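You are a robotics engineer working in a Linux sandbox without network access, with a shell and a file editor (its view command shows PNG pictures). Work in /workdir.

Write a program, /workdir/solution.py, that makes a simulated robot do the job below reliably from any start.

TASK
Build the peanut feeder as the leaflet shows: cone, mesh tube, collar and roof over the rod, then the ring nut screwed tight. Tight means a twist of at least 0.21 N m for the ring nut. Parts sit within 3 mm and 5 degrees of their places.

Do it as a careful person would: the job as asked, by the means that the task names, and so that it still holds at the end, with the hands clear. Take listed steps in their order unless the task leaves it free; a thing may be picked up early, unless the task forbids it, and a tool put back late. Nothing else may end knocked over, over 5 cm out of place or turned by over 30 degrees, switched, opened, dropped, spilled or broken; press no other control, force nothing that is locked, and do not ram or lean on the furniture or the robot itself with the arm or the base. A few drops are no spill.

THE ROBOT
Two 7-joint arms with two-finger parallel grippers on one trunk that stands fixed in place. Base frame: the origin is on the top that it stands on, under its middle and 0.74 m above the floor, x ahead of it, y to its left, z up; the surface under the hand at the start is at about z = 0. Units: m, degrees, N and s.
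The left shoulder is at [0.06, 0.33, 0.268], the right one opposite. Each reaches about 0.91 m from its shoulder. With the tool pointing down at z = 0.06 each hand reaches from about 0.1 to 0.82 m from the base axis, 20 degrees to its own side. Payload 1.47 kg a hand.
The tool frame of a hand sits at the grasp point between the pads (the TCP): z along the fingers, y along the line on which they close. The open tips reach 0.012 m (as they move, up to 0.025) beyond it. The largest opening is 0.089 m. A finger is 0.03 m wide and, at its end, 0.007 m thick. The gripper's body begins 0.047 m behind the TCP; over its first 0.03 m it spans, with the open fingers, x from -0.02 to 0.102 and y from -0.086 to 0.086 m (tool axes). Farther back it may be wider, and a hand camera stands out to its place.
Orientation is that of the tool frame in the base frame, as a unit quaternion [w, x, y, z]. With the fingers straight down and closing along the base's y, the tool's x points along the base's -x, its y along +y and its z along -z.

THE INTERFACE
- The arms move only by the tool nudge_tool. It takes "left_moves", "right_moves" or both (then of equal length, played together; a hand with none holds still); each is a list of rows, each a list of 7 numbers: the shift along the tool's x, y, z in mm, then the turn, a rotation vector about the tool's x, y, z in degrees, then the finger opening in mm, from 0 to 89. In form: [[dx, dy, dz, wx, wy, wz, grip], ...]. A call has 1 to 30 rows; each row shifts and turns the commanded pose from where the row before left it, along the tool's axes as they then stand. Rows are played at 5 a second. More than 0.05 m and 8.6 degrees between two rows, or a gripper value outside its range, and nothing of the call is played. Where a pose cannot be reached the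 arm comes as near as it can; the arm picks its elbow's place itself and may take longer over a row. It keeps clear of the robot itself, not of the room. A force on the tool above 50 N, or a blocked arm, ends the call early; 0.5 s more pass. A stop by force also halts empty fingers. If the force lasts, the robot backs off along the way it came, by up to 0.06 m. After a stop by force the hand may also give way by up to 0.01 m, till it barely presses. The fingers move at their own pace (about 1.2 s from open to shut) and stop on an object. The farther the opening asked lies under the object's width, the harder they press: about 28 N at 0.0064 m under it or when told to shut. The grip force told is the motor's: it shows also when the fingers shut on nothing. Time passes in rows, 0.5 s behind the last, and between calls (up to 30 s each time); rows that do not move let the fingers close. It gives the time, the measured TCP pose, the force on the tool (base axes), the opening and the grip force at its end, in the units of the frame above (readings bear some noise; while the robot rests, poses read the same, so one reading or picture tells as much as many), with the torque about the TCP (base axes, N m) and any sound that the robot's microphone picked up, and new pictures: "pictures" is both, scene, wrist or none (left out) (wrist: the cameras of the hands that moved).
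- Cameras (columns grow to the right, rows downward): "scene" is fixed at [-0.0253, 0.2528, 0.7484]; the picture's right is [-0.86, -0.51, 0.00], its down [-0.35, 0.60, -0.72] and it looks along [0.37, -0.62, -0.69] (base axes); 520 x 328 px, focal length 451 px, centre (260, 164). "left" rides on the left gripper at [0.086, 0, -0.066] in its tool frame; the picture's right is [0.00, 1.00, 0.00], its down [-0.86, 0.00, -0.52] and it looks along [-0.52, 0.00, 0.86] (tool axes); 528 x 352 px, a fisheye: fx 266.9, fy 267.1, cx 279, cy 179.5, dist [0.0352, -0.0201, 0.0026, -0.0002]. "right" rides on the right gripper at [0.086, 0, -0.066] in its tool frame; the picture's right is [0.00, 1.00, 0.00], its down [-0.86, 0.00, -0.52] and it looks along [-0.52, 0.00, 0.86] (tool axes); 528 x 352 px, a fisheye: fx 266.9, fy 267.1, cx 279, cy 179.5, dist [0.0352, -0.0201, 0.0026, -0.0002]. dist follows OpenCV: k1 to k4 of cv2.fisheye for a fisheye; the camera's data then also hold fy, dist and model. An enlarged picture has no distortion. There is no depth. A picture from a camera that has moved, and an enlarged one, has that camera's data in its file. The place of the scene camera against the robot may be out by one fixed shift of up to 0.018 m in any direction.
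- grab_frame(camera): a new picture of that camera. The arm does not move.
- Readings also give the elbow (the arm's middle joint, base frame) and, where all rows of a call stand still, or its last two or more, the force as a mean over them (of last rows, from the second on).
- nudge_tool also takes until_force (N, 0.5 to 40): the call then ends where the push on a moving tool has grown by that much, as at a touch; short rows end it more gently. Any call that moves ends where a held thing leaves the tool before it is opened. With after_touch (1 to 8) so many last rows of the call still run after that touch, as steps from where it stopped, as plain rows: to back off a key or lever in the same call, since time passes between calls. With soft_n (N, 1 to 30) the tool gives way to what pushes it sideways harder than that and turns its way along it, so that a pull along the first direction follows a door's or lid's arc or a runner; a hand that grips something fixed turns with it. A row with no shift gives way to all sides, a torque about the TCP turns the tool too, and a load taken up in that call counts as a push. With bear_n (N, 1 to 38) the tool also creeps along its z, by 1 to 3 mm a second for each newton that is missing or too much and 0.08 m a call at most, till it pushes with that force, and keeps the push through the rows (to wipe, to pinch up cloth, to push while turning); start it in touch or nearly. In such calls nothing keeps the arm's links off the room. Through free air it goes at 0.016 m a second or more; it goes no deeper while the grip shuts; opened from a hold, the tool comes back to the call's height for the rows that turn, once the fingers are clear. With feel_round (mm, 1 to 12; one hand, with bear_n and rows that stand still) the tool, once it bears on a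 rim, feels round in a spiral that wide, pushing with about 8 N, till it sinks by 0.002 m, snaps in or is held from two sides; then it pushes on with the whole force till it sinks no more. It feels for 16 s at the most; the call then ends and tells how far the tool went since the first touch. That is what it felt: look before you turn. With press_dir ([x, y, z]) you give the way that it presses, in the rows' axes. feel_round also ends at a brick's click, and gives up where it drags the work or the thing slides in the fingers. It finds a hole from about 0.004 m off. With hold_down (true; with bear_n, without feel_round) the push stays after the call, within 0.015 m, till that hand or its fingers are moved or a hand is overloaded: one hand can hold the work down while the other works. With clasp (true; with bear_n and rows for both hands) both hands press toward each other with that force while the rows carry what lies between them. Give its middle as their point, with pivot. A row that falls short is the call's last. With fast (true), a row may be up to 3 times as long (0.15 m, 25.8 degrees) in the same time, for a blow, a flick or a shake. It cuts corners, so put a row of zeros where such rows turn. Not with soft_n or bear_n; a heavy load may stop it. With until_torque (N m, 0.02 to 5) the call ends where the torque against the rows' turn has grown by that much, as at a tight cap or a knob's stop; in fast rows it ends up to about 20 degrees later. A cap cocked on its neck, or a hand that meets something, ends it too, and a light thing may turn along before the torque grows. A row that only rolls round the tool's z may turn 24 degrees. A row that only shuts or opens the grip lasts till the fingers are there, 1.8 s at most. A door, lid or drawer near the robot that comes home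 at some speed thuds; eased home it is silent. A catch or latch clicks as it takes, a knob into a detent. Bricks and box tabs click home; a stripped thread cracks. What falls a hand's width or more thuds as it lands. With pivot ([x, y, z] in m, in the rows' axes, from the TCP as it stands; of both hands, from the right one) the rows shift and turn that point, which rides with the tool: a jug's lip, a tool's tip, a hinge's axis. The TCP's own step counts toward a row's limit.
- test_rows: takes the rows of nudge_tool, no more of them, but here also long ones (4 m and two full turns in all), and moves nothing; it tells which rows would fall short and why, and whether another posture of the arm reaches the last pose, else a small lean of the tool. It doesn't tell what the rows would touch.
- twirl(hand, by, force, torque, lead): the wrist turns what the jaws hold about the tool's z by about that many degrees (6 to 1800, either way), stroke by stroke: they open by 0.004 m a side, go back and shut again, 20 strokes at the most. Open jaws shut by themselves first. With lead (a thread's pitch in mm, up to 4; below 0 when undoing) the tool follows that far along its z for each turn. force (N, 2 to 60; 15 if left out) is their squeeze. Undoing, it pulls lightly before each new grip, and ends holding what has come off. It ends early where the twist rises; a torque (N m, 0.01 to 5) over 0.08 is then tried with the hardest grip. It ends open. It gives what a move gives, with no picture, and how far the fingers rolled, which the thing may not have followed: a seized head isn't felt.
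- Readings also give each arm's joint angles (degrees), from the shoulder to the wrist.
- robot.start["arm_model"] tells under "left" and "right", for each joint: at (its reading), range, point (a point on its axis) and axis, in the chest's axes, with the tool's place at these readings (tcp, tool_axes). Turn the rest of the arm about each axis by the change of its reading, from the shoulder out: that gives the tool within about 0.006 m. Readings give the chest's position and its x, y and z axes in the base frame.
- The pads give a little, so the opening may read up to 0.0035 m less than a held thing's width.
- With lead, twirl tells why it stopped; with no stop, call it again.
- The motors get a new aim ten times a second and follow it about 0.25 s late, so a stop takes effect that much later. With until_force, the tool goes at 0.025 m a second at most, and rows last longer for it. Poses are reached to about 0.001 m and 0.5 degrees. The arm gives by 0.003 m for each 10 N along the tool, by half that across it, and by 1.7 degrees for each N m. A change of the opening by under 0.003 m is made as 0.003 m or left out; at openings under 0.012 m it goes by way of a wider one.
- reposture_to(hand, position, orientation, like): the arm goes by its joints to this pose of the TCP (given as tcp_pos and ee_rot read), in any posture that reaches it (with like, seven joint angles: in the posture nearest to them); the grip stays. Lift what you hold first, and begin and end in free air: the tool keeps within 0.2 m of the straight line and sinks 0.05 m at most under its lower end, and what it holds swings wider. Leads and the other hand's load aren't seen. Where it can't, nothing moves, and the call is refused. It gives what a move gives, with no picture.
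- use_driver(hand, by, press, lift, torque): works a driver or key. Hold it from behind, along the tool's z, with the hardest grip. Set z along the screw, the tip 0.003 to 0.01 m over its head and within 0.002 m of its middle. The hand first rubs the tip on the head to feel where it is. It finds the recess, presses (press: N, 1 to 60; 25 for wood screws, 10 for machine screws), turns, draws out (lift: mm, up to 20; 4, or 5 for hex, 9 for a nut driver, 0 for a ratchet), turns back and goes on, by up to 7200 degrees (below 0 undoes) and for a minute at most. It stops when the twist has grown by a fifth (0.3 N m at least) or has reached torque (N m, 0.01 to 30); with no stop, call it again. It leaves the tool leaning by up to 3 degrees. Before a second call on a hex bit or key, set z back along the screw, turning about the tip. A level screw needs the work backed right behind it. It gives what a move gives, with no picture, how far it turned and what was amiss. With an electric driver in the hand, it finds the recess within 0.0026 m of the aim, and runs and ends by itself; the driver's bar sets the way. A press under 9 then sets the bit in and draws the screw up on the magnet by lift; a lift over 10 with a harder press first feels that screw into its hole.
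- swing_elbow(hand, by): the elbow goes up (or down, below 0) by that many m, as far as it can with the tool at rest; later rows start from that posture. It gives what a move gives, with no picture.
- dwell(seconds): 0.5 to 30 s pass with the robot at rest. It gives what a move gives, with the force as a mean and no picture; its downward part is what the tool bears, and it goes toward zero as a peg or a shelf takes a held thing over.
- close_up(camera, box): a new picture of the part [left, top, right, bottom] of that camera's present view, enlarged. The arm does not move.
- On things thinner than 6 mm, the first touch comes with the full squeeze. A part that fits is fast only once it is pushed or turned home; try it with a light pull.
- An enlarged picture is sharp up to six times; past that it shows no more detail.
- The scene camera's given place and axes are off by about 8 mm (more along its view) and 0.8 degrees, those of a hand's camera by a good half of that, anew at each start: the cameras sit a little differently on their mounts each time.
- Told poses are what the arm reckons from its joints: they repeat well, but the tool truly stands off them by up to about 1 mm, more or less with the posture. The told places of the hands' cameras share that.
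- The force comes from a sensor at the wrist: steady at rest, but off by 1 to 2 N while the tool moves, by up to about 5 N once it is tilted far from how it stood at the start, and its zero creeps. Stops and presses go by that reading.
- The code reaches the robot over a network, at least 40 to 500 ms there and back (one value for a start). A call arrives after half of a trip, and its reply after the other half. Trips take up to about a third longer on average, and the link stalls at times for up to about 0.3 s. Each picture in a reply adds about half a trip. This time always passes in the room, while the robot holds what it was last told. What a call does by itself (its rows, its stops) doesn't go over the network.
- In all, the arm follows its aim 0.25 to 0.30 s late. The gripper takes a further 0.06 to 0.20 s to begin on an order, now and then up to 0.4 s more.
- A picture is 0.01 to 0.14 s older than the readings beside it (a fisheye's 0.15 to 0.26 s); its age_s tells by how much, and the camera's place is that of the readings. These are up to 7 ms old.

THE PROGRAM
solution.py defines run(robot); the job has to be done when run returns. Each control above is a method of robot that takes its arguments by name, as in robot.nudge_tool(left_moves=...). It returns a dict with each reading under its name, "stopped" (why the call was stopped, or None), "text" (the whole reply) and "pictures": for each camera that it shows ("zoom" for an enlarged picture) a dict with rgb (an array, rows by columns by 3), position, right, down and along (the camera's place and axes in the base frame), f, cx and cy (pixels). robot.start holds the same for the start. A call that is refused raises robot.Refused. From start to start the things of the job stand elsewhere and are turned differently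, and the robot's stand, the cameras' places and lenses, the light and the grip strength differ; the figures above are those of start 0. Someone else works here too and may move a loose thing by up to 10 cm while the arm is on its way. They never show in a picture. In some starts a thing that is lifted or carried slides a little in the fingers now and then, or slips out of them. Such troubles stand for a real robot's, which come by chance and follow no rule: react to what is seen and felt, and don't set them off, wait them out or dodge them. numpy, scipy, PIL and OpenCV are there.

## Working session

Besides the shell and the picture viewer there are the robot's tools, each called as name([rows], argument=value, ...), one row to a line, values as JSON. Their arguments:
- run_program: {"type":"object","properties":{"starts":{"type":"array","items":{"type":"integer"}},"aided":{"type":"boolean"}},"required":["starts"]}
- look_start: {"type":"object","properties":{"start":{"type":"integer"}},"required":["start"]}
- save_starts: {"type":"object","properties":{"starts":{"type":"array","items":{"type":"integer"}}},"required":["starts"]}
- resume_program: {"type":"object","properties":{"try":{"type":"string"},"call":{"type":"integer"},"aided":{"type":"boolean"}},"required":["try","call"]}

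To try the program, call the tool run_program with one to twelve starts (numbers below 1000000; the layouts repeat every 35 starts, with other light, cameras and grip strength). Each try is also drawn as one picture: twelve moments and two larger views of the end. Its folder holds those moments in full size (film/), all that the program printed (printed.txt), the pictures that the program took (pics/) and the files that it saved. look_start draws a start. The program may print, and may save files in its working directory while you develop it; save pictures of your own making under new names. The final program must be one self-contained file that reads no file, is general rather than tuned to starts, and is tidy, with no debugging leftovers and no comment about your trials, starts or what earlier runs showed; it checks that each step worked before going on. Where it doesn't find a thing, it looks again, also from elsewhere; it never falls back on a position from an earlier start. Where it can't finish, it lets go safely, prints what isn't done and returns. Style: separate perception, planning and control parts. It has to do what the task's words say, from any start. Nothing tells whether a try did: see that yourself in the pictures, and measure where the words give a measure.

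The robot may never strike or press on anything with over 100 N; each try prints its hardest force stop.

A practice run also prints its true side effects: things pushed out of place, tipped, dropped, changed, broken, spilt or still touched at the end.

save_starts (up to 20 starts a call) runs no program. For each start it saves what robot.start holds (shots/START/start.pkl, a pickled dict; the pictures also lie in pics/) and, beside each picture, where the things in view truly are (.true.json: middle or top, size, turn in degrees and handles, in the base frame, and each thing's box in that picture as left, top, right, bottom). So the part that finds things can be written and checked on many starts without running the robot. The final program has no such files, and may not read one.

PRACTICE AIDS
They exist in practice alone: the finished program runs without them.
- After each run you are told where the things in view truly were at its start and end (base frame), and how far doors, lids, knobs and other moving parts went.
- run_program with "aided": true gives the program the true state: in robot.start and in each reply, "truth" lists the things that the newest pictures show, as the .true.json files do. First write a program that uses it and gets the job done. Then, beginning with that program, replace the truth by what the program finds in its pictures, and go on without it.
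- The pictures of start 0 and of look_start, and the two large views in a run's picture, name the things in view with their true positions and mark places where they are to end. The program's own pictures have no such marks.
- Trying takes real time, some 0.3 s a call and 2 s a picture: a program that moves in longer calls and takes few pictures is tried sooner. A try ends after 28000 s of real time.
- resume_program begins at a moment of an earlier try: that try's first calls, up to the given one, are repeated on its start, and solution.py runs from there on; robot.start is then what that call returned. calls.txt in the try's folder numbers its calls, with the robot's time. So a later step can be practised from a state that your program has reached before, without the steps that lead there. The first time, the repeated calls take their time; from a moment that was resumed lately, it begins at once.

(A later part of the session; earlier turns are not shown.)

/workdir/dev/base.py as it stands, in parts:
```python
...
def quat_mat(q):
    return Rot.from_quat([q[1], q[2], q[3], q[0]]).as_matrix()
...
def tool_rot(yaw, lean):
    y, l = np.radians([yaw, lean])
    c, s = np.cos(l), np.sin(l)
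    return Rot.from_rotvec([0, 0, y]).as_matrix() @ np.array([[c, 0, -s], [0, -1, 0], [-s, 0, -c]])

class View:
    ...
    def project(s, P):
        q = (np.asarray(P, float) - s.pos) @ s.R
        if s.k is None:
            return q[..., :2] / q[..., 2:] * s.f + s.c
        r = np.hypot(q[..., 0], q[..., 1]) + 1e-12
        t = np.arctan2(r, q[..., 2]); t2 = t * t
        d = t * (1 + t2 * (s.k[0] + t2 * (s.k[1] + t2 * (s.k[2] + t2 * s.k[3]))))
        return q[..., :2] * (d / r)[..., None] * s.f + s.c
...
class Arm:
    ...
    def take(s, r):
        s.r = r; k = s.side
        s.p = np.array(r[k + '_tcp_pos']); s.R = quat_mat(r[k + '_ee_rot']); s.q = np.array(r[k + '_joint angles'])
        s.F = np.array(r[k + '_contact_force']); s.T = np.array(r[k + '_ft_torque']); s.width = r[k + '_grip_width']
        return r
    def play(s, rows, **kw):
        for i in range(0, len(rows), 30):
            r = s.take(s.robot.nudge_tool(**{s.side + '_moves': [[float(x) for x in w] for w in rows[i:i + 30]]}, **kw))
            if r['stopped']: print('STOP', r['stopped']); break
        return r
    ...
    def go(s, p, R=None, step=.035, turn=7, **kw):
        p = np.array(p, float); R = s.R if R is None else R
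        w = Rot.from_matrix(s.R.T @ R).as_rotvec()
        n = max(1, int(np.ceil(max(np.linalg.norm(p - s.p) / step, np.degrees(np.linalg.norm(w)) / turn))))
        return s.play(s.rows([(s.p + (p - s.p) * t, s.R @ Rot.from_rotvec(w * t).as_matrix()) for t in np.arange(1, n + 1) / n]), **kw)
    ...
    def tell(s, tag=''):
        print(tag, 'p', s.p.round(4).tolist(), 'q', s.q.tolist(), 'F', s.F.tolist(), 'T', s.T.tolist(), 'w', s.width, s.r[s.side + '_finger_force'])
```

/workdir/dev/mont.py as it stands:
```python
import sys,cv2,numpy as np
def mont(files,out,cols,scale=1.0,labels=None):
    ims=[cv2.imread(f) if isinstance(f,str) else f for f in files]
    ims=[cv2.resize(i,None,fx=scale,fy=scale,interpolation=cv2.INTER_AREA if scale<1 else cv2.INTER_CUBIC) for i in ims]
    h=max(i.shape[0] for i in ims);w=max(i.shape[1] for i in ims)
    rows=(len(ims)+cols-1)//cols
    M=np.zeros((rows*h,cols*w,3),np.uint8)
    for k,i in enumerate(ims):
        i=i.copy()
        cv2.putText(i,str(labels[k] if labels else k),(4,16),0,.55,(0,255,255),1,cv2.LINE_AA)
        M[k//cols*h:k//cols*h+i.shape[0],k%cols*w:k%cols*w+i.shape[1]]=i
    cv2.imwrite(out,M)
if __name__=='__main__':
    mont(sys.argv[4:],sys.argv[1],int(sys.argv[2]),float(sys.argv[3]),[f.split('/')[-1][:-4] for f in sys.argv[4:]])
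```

View /workdir/dev/a.png

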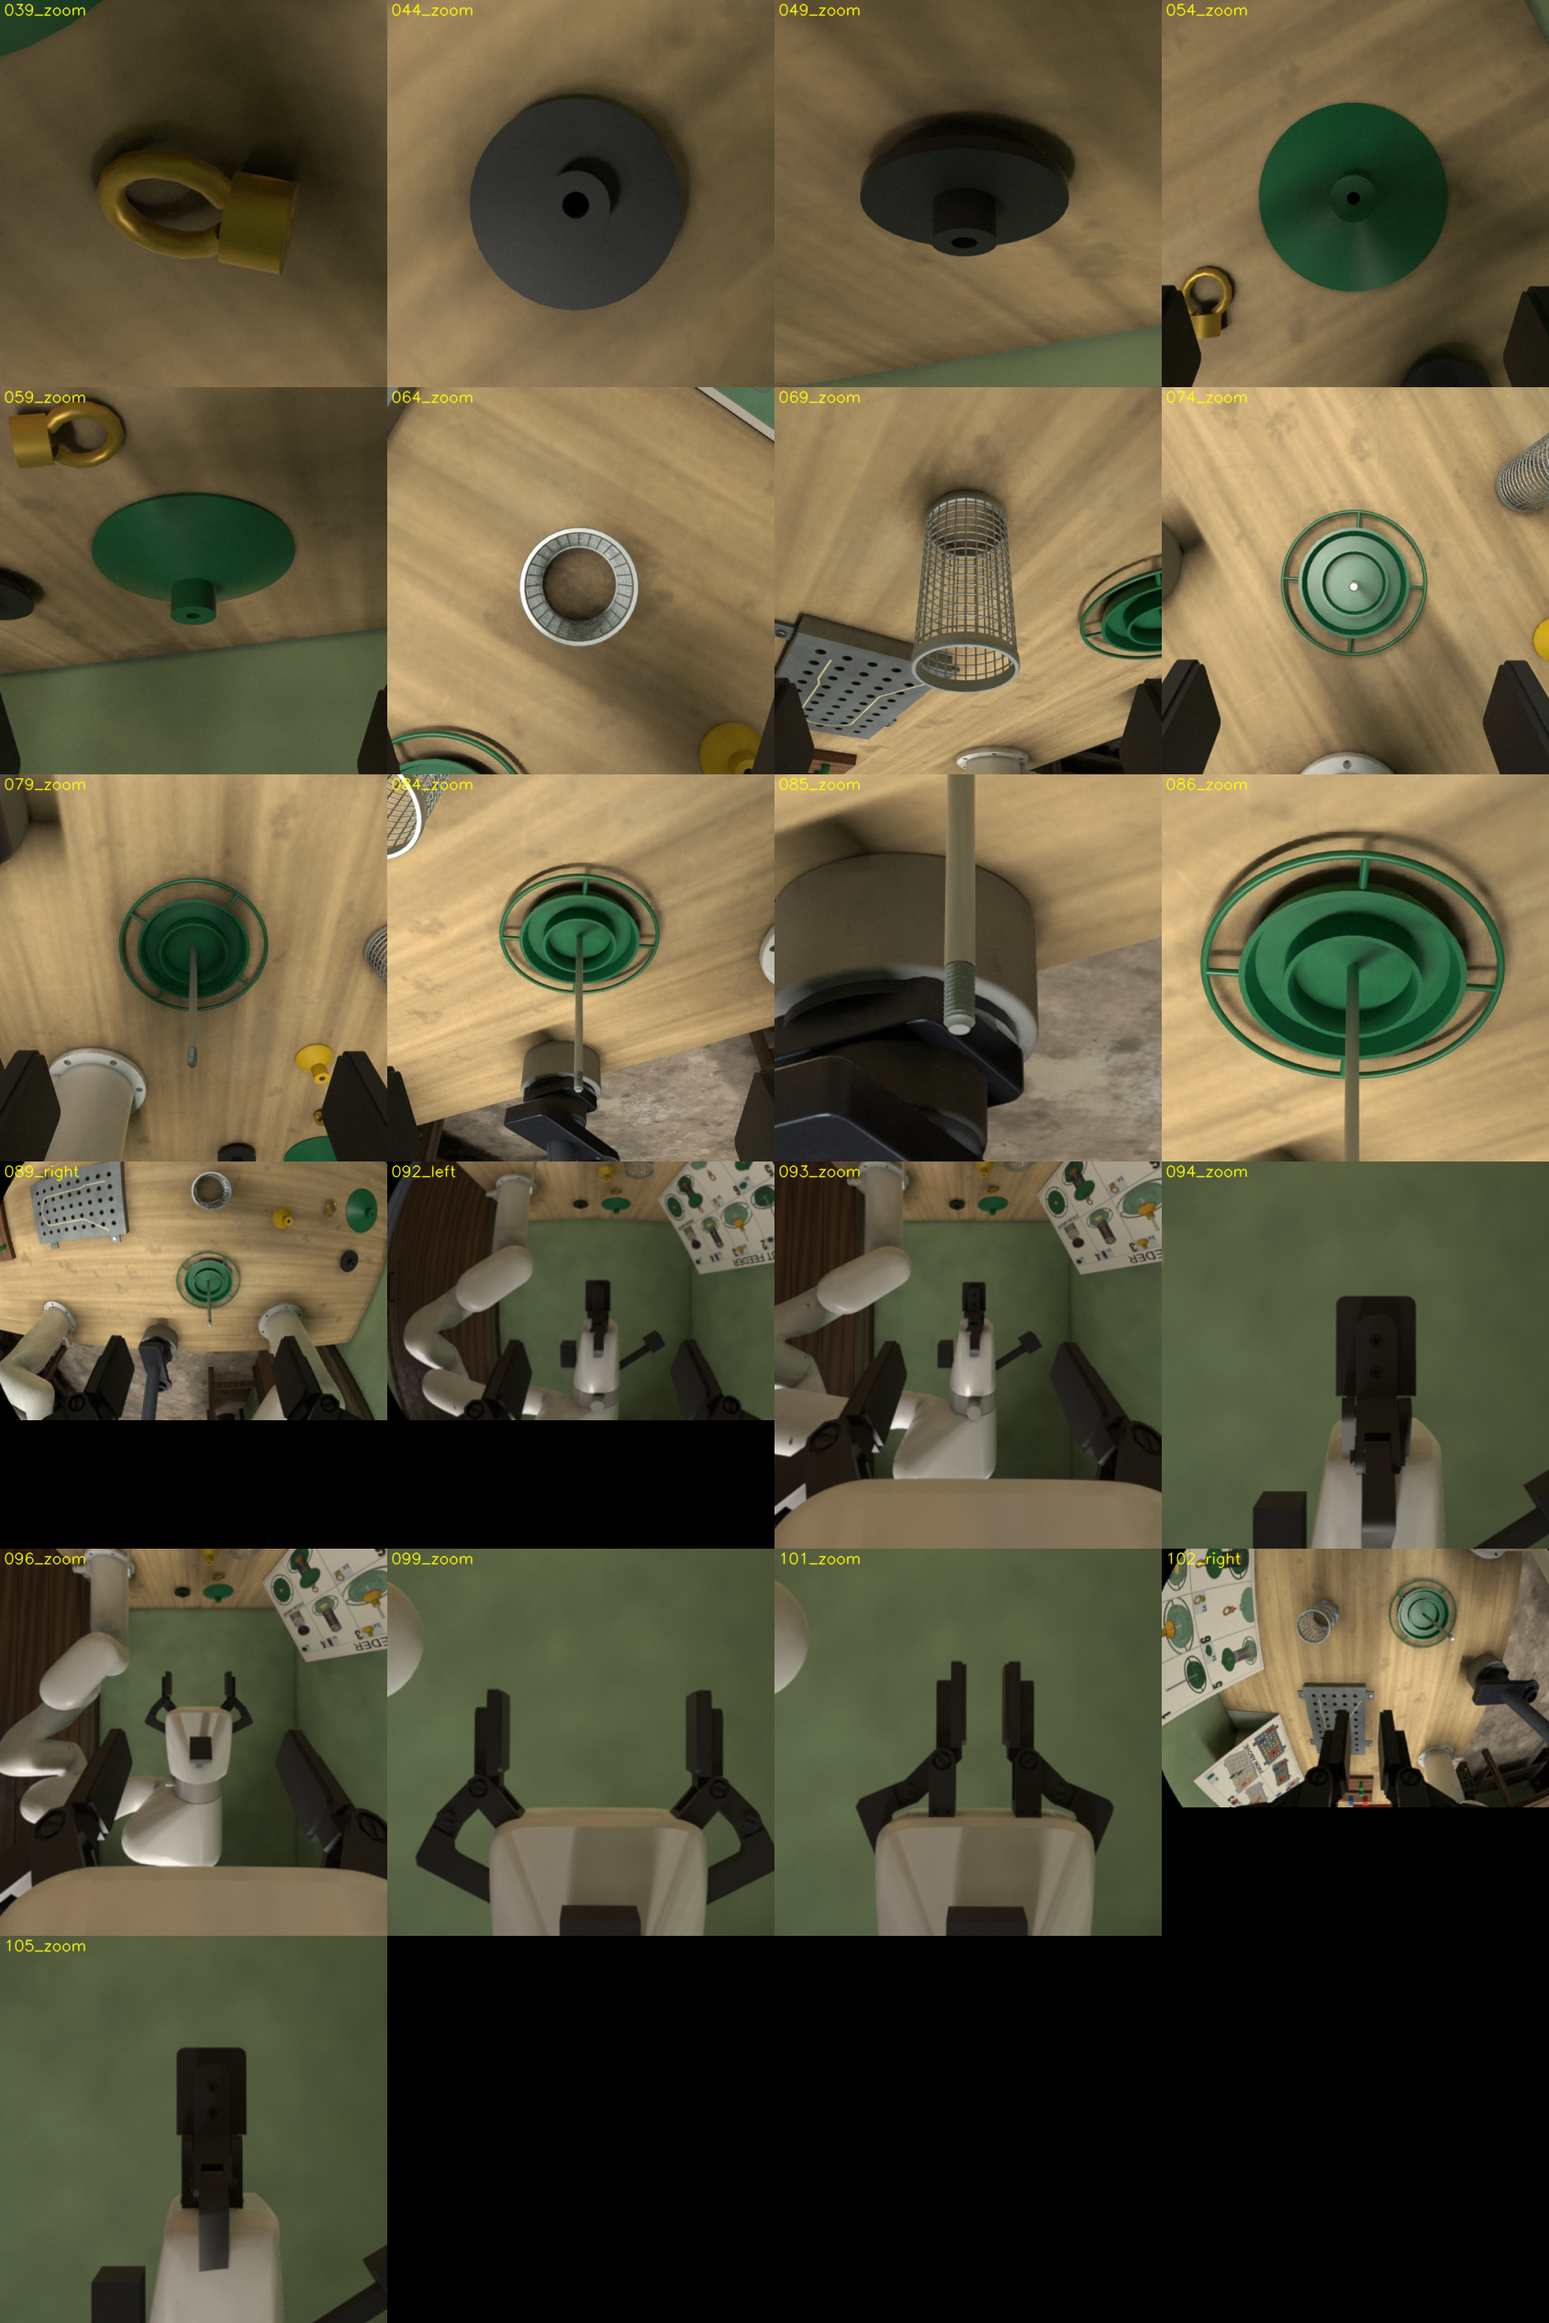

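```bash
cd /workdir; cat runs/004_start0/pics/085_zoom.json; echo; cat runs/004_start0/pics/093_zoom.json; echo; python3 - <<'E'
import sys;sys.path.insert(0,'dev')
from base import *
from mont import mont
log=pickle.load(open('runs/004_start0/log.pkl','rb'))
print(log[85][1],log[85][2]['text'],log[85][2]['pictures']['zoom']['rgb'].shape)
def gam(i): return (255*(i/255.)**.55).astype(np.uint8)[...,::-1]
ims=[gam(log[89][2]['pictures']['right']['rgb']),gam(log[92][2]['pictures']['left']['rgb']),gam(log[102][2]['pictures']['right']['rgb'])]
for s in (13,32,30,4,22,27):
    d=pickle.load(open(f'shots/{s}/start.pkl','rb')); ims.append(gam(d['pictures']['scene']['rgb']))
mont(ims,'dev/a.png',3,1.15)
# gripper side views rectified on tool planes
ims=[]
for k,ax in ((93,0),(96,1),(94,0),(105,0),(99,1),(101,1)):
    j=k
    while 'right_tcp_pos' not in log[j][2]: j-=1
    r=log[j][2]; p=np.array(r['right_tcp_pos']);R=quat_mat(r['right_ee_rot'])
    v=View(log[k][2]['pictures']['zoom'])
    big=k in(93,96); res=.0007 if big else .0003
    A,Z=np.meshgrid(np.arange(-300,300)*res,np.arange(-500,100)*res if big else np.arange(-450,150)*res)
    P=p+A[...,None]*R[:,ax]+Z[...,None]*R[:,2]
    uv=v.project(P).astype(np.float32); im=gam(cv2.remap(v.rgb,uv[...,0],uv[...,1],cv2.INTER_CUBIC)).copy()
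    z0=500 if big else 450
    st=.05 if big else .01
    for a in np.arange(-40,40)*st:
        c=(0,0,255) if abs(a)<1e-6 else (255,120,0)
        cv2.line(im,(int(300+a/res),0),(int(300+a/res),600),c,1); cv2.line(im,(0,int(z0+a/res)),(600,int(z0+a/res)),c,1)
    ims.append(im)
mont(ims,'dev/b.png',3,1)
E
```

```text
{"position": [0.4021, -0.2556, 0.2912], "right": [-0.4965, -0.868, -0.0021], "down": [-0.6023, 0.3428, 0.7209], "along": [-0.6251, 0.3592, -0.693], "f": 1969.7, "cx": 268.0, "cy": -227.4, "age_s": 0.218}
{"position": [0.2998, 0.1814, 0.3402], "right": [1.0, 0.0012, 0.0029], "down": [-0.0029, 0.0038, 1.0], "along": [0.0012, -1.0, 0.0038], "f": 251.5, "cx": 263.8, "cy": 180.7, "age_s": 0.16}
{'camera': 'left', 'box': [199, 133, 358, 240]} 3.18 times; it has an f, cx and cy of its own (528, 528, 3)Traceback (most recent call last):
  File "<stdin>", line 7, in <module>
KeyError: 'right'
```

View /workdir/dev/a.png

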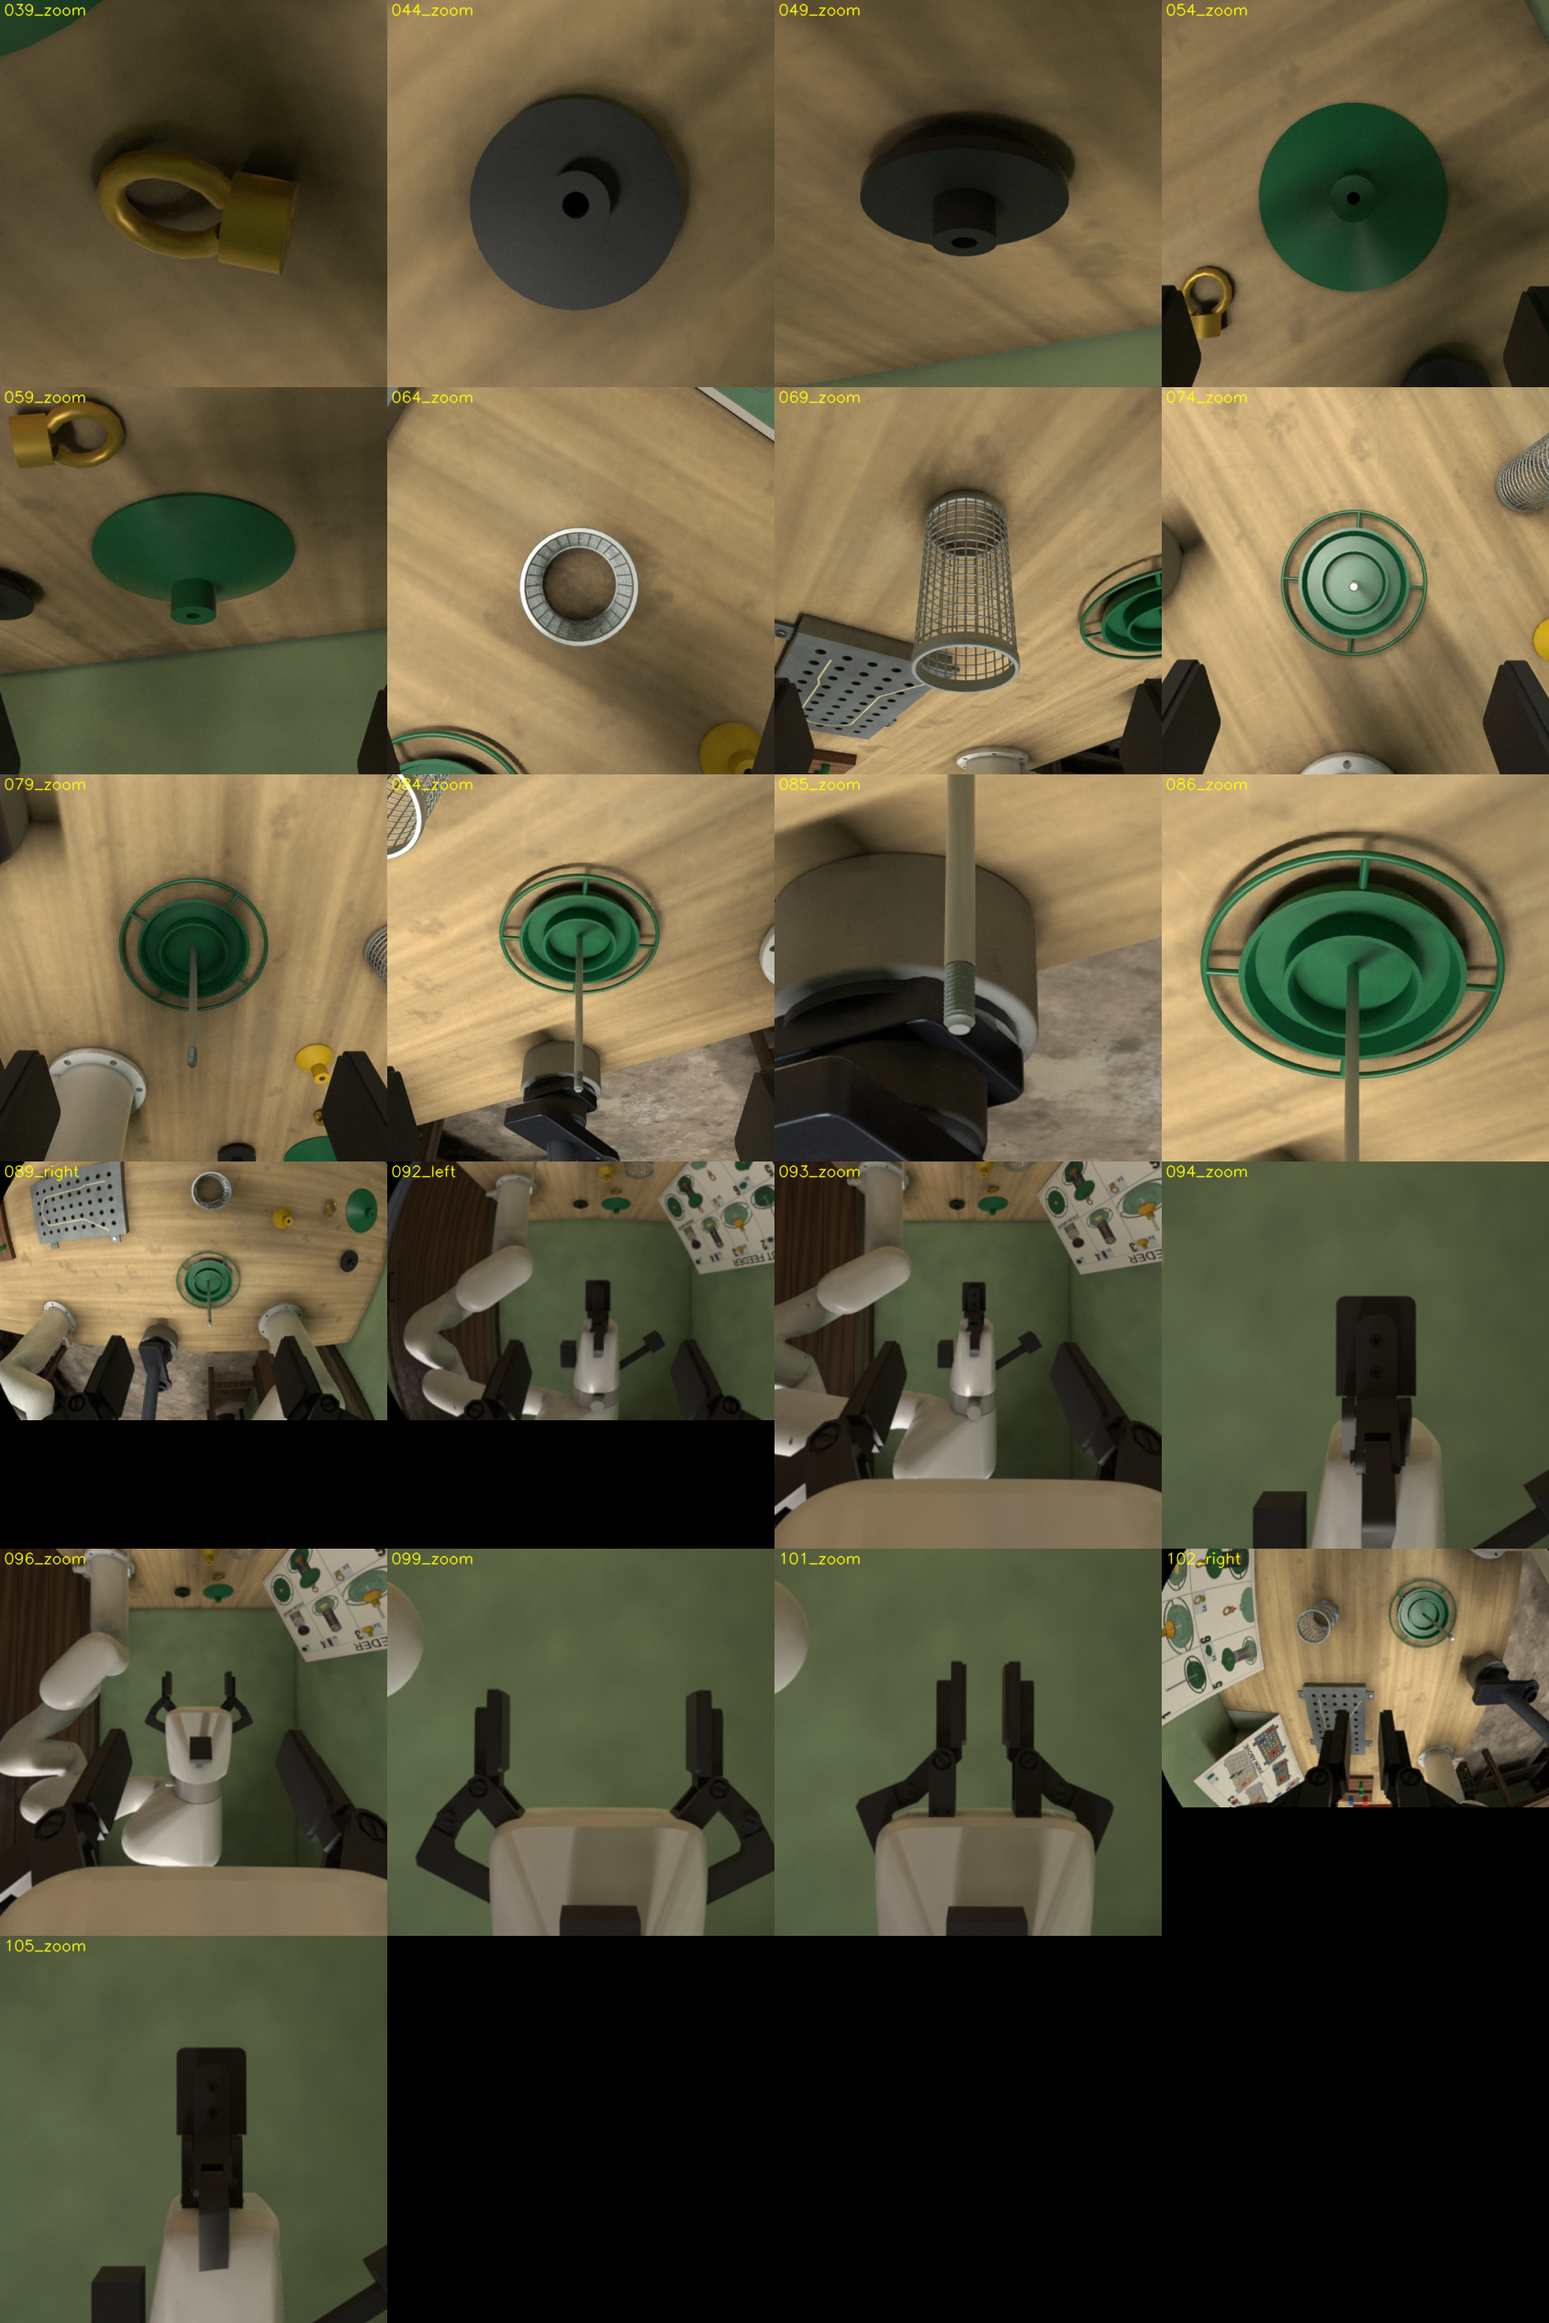

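View /workdir/dev/b.png

```text
The path /workdir/dev/b.png does not exist. Please provide a valid path.
```

```bash
cd /workdir; rm -f dev/a.png dev/b.png; python3 - <<'E'
import sys;sys.path.insert(0,'dev')
from base import *
from mont import mont
log=pickle.load(open('runs/004_start0/log.pkl','rb'))
idx=[(i,list(l[2]['pictures'])) for i,l in enumerate(log) if l[2].get('pictures')]
print(idx)
I=[i for i,_ in idx]
def pic(i): return list(log[i][2]['pictures'].values())[0]
def gam(i): return (255*(i/255.)**.55).astype(np.uint8)[...,::-1]
n=dict(zip((89,92,93,94,96,99,101,102,105),I[-9:]))
ims=[gam(pic(n[k])['rgb']) for k in (89,92,102)]
for s in (13,32,30,4,22,27):
    d=pickle.load(open(f'shots/{s}/start.pkl','rb')); ims.append(gam(d['pictures']['scene']['rgb']))
mont(ims,'dev/a.png',3,.95)
ims=[]
for k,ax in ((93,0),(96,1),(105,0),(101,1)):
    j=n[k]
    while 'right_tcp_pos' not in log[j][2]: j-=1
    r=log[j][2]; p=np.array(r['right_tcp_pos']);R=quat_mat(r['right_ee_rot'])
    v=View(pic(n[k]))
    big=k in(93,96); res=.0007 if big else .0003
    A,Z=np.meshgrid(np.arange(-250,250)*res,np.arange(-500,100)*res if big else np.arange(-450,150)*res)
    P=p+A[...,None]*R[:,ax]+Z[...,None]*R[:,2]
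    uv=v.project(P).astype(np.float32); im=gam(cv2.remap(v.rgb,uv[...,0],uv[...,1],cv2.INTER_CUBIC)).copy()
    z0=500 if big else 450
    st=.05 if big else .01
    for a in np.arange(-40,40)*st:
        c=(0,0,255) if abs(a)<1e-6 else (255,120,0)
        cv2.line(im,(int(250+a/res),0),(int(250+a/res),600),c,1); cv2.line(im,(0,int(z0+a/res)),(600,int(z0+a/res)),c,1)
    ims.append(im)
mont(ims,'dev/b.png',4,.95)
E
```

```text
[(0, ['scene', 'right', 'left']), (10, ['zoom']), (14, ['zoom']), (18, ['zoom']), (22, ['zoom']), (26, ['zoom']), (30, ['zoom']), (34, ['zoom']), (38, ['zoom']), (42, ['zoom']), (46, ['zoom']), (50, ['zoom']), (54, ['zoom']), (58, ['zoom']), (62, ['zoom']), (66, ['zoom']), (70, ['zoom']), (71, ['zoom']), (72, ['zoom']), (75, ['right']), (77, ['left']), (78, ['zoom']), (79, ['zoom']), (81, ['zoom']), (83, ['zoom']), (85, ['zoom']), (86, ['right']), (88, ['zoom'])]
```

View /workdir/dev/a.png

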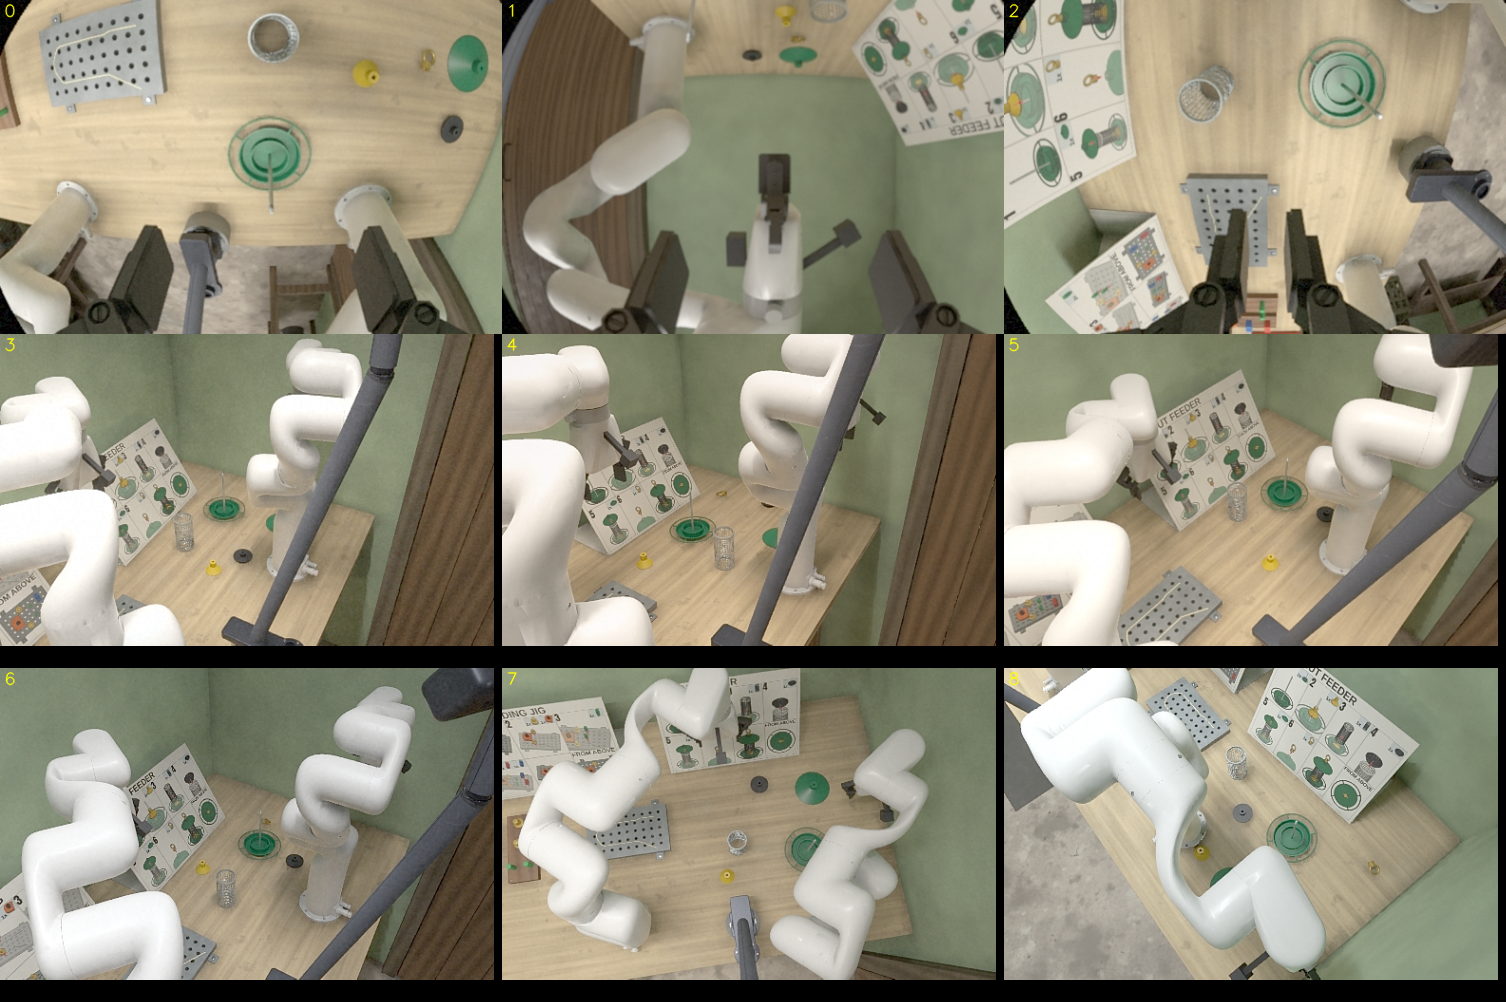

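View /workdir/dev/b.png

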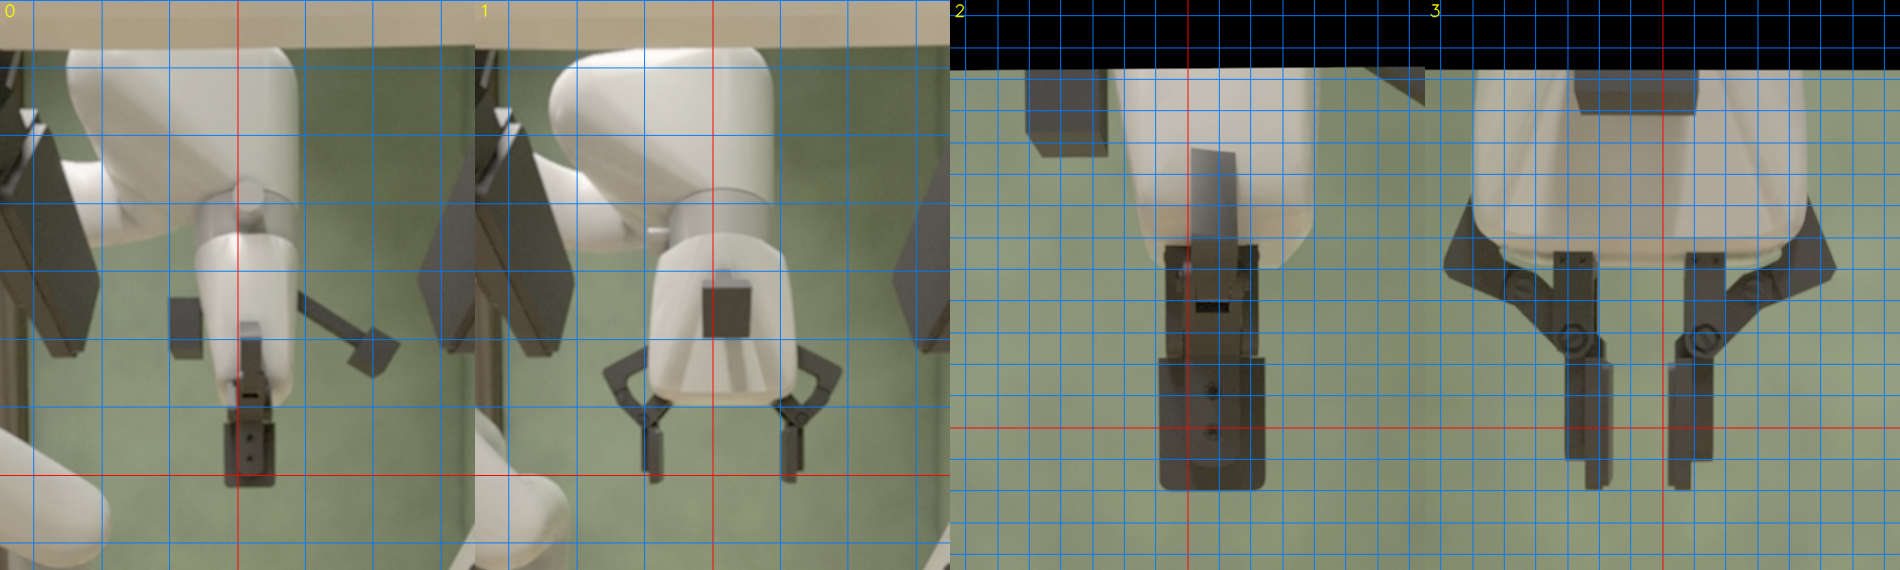

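```bash
cd /workdir; cat > dev/e2.py <<'E'
B = np.array([.06, -.33])
def pol(r, az, z, rel, lean):
    return np.array([*(B + r * np.array([np.cos(np.radians(az)), np.sin(np.radians(az))])), z]), tool_rot(az + rel, lean)
def main(robot):
    L, A = Arm(robot, 'left'), Arm(robot, 'right')
    L.go([.35, .33, .36], tool_rot(200, 0)); L.tell('L')
    d = A.p[:2] - B; az = np.degrees(np.arctan2(d[1], d[0]))
    cur = np.array([np.hypot(*d), az, A.p[2], -180 - az, 0])
    def to(*t, chunk=3):
        nonlocal cur
        t = np.array(t, float); D = np.abs(t - cur)
        n = int(np.ceil(max(D[0] / .025, np.radians(D[1]) * max(t[0], cur[0]) / .025, D[2] / .025, (D[1] + D[3] + D[4]) / 7, 1)))
        poses = [pol(*(cur + (t - cur) * k / n)) for k in range(1, n + 1)]
        for i in range(0, n, chunk):
            r = A.play(A.rows(poses[i:i + chunk]))
            if r['stopped']: raise RuntimeError
        cur = t; e = np.linalg.norm(A.p - poses[-1][0])
        print(t.tolist(), A.q.tolist(), r['right_elbow'], 'err %.4f' % e, [k for k in r if not k.startswith(('left_', 'right_', 'chest')) and k not in ('time', 'text', 'stopped', 'pictures', 'truth')])
    to(.33, -60, .33, 0, 0); to(.33, 0, .33, 0, 0); to(.33, 50, .33, 0, 0); to(.33, 0, .33, 0, 0)
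    to(.33, 0, .33, 90, 0); to(.33, 0, .33, 160, 0); to(.33, 0, .33, 0, 0); to(.33, 0, .33, -160, 0); to(.33, 0, .33, 0, 0)
    to(.33, 0, .30, 0, 35); to(.33, 0, .30, 90, 35); to(.33, 0, .30, 150, 35); to(.33, 0, .30, 0, 35); to(.33, 0, .30, -90, 35); to(.33, 0, .30, -150, 35); to(.33, 0, .30, 0, 35)
    to(.33, 0, .30, 0, 0)
    r = A.take(robot.swing_elbow(hand='right', by=.2)); print(r['text'])
    to(.45, -30, .28, 0, 0); to(.25, -30, .25, 0, 0); to(.25, 30, .25, 0, 0); to(.33, 50, .28, 0, 35); to(.2, 50, .2, 0, 35)
    for az in (50,):
        for lean in (0, 15, 25, 35, 45):
            for rel in (0, 45, 90):
                for r in (.09, .12, .15, .18, .21):
                    rows = A.rows([pol(.25, az, .2, rel, lean), pol(r + .05, az, .10, rel, lean), pol(r, az, .03, rel, lean)])
                    print(lean, rel, r, robot.test_rows(right_moves=rows)['text'])
    to(.2, 30, .2, 0, 35); to(.15, 30, .1, 0, 35); to(.12, 30, .05, 0, 35); to(.10, 30, .04, 0, 35); to(.2, 30, .2, 0, 35); to(.33, 0, .30, 0, 35)
E
cat dev/base.py dev/log.py dev/e2.py > solution.py
```

```text
(no output)
```

run_program(starts=[27])

```text
start 27: the program ran to its end; ended at 216 s after 192 calls; force stops 0; side effects: none; picture: runs/005_start27/film.png
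truly, at the start (base frame, m): feeder dish middle [0.277, -0.544, 0.079], turned 16.0 degrees; feeder cone middle [0.054, -0.421, 0.017], turned -17.0 degrees; mesh tube middle [0.286, -0.285, 0.055], turned -43.0 degrees; tube collar middle [0.214, -0.4, 0.012], turned -167.0 degrees; feeder roof middle [0.057, -0.547, 0.018], turned 103.0 degrees; ring nut middle [0.398, -0.75, 0.007], turned -11.0 degrees; bending jig leaflet middle [0.539, 0.15, 0.133], turned -90.0 degrees; peanut feeder leaflet middle [0.507, -0.395, 0.133], turned -84.0 degrees; brass roller middle [0.35, 0.286, 0.028], turned -90.0 degrees; brass roller middle [0.285, 0.286, 0.028], turned -90.0 degrees; bending pin middle [0.215, 0.258, 0.028], turned -90.0 degrees
truly, at the end (base frame, m): feeder dish middle [0.277, -0.544, 0.079], turned 16.0 degrees; feeder cone middle [0.054, -0.421, 0.017], turned -17.0 degrees; mesh tube middle [0.286, -0.285, 0.055], turned -43.0 degrees; tube collar middle [0.214, -0.4, 0.012], turned -167.0 degrees; feeder roof middle [0.057, -0.547, 0.018], turned 103.0 degrees; ring nut middle [0.398, -0.75, 0.007], turned -11.0 degrees; peanut feeder leaflet middle [0.507, -0.395, 0.133], turned -84.0 degrees; brass roller middle [0.35, 0.286, 0.028], turned -90.0 degrees; brass roller middle [0.285, 0.286, 0.028], turned -90.0 degrees; bow former middle [0.335, 0.41, 0.028], turned -90.0 degrees; wire guide middle [0.26, 0.405, 0.025], turned -90.0 degrees; bending pin middle [0.215, 0.308, 0.028], turned -90.0 degrees; bending pin middle [0.215, 0.258, 0.028], turned -90.0 degrees; stop block middle [0.2, 0.405, 0.025], turned -90.0 degrees; bending jig leaflet middle [0.539, 0.15, 0.133], turned -90.0 degrees
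re reaches the last pose from here)
35 45 0.12 every row is in reach
35 45 0.15 every row is in reach
35 45 0.18 every row is in reach
35 45 0.21 every row is in reach
35 90 0.09 right hand would fall short: row 2, 3 (row 2: the arm would meet the robot's body; short by 0.012 m and 0.0 degrees; no clear posture reaches the last pose from here)
35 90 0.12 right hand would fall short: row 3 (row 3: the arm would meet the robot's body; short by 0.035 m and 0.0 degrees; no clear posture reaches the last pose from here)
35 90 0.15 every row is in reach
35 90 0.18 every row is in reach
35 90 0.21 every row is in reach
45 0 0.09 every row is in reach
45 0 0.12 every row is in reach
45 0 0.15 every row is in reach
45 0 0.18 every row is in reach
45 0 0.21 every row is in reach
45 45 0.09 right hand would fall short: row 3 (row 3: the arm would meet the robot's body; short by 0.047 m and 0.0 degrees; no clear posture reaches the last pose from here)
45 45 0.12 every row is in reach
45 45 0.15 every row is in reach
45 45 0.18 every row is in reach
45 45 0.21 every row is in reach
45 90 0.09 right hand would fall short: row 2, 3 (row 2: the arm would meet the robot's body; short by 0.006 m and 0.0 degrees; no clear posture reaches the last pose from here)
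45 90 0.12 right hand would fall short: row 3 (row 3: the arm would meet the robot's body; short by 0.032 m and 0.0 degrees; no clear posture reaches the last pose from here)
45 90 0.15 every row is in reach
45 90 0.18 every row is in reach
45 90 0.21 every row is in reach
[0.2, 30.0, 0.2, 0.0, 35.0] [9.4, -21.8, 19.0, 142.4, 4.0, 93.2, -5.7] [-0.0052, -0.3229, 0.5581] err 0.0007 ["right joints allow a turn about the tool's z of"]
[0.15, 30.0, 0.1, 0.0, 35.0] [10.6, -20.1, 20.1, 159.8, 5.6, 74.6, -6.2] [0.003, -0.322, 0.5599] err 0.0009 ["right joints allow a turn about the tool's z of"]
[0.12, 30.0, 0.05, 0.0, 35.0] [10.9, -16.4, 21.1, 168.0, 6.1, 62.7, -5.0] [0.0207, -0.318, 0.563] err 0.0003 ["right joints allow a turn about the tool's z of"]
[0.1, 30.0, 0.04, 0.0, 35.0] [11.7, -18.1, 21.2, 172.1, 7.3, 60.2, -5.6] [0.013, -0.3199, 0.5621] err 0.0005 ["right joints allow a turn about the tool's z of"]
[0.2, 30.0, 0.2, 0.0, 35.0] [8.1, -21.9, 20.4, 142.3, 4.5, 93.2, -6.2] [-0.0062, -0.3209, 0.5582] err 0.0007 ["right joints allow a turn about the tool's z of"]
[0.33, 0.0, 0.3, 0.0, 35.0] [-6.8, 1.3, 6.8, 103.8, 0.0, 110.1, 0.4] [0.1191, -0.331, 0.5598] err 0.0002 ["right joints allow a turn about the tool's z of"]
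```

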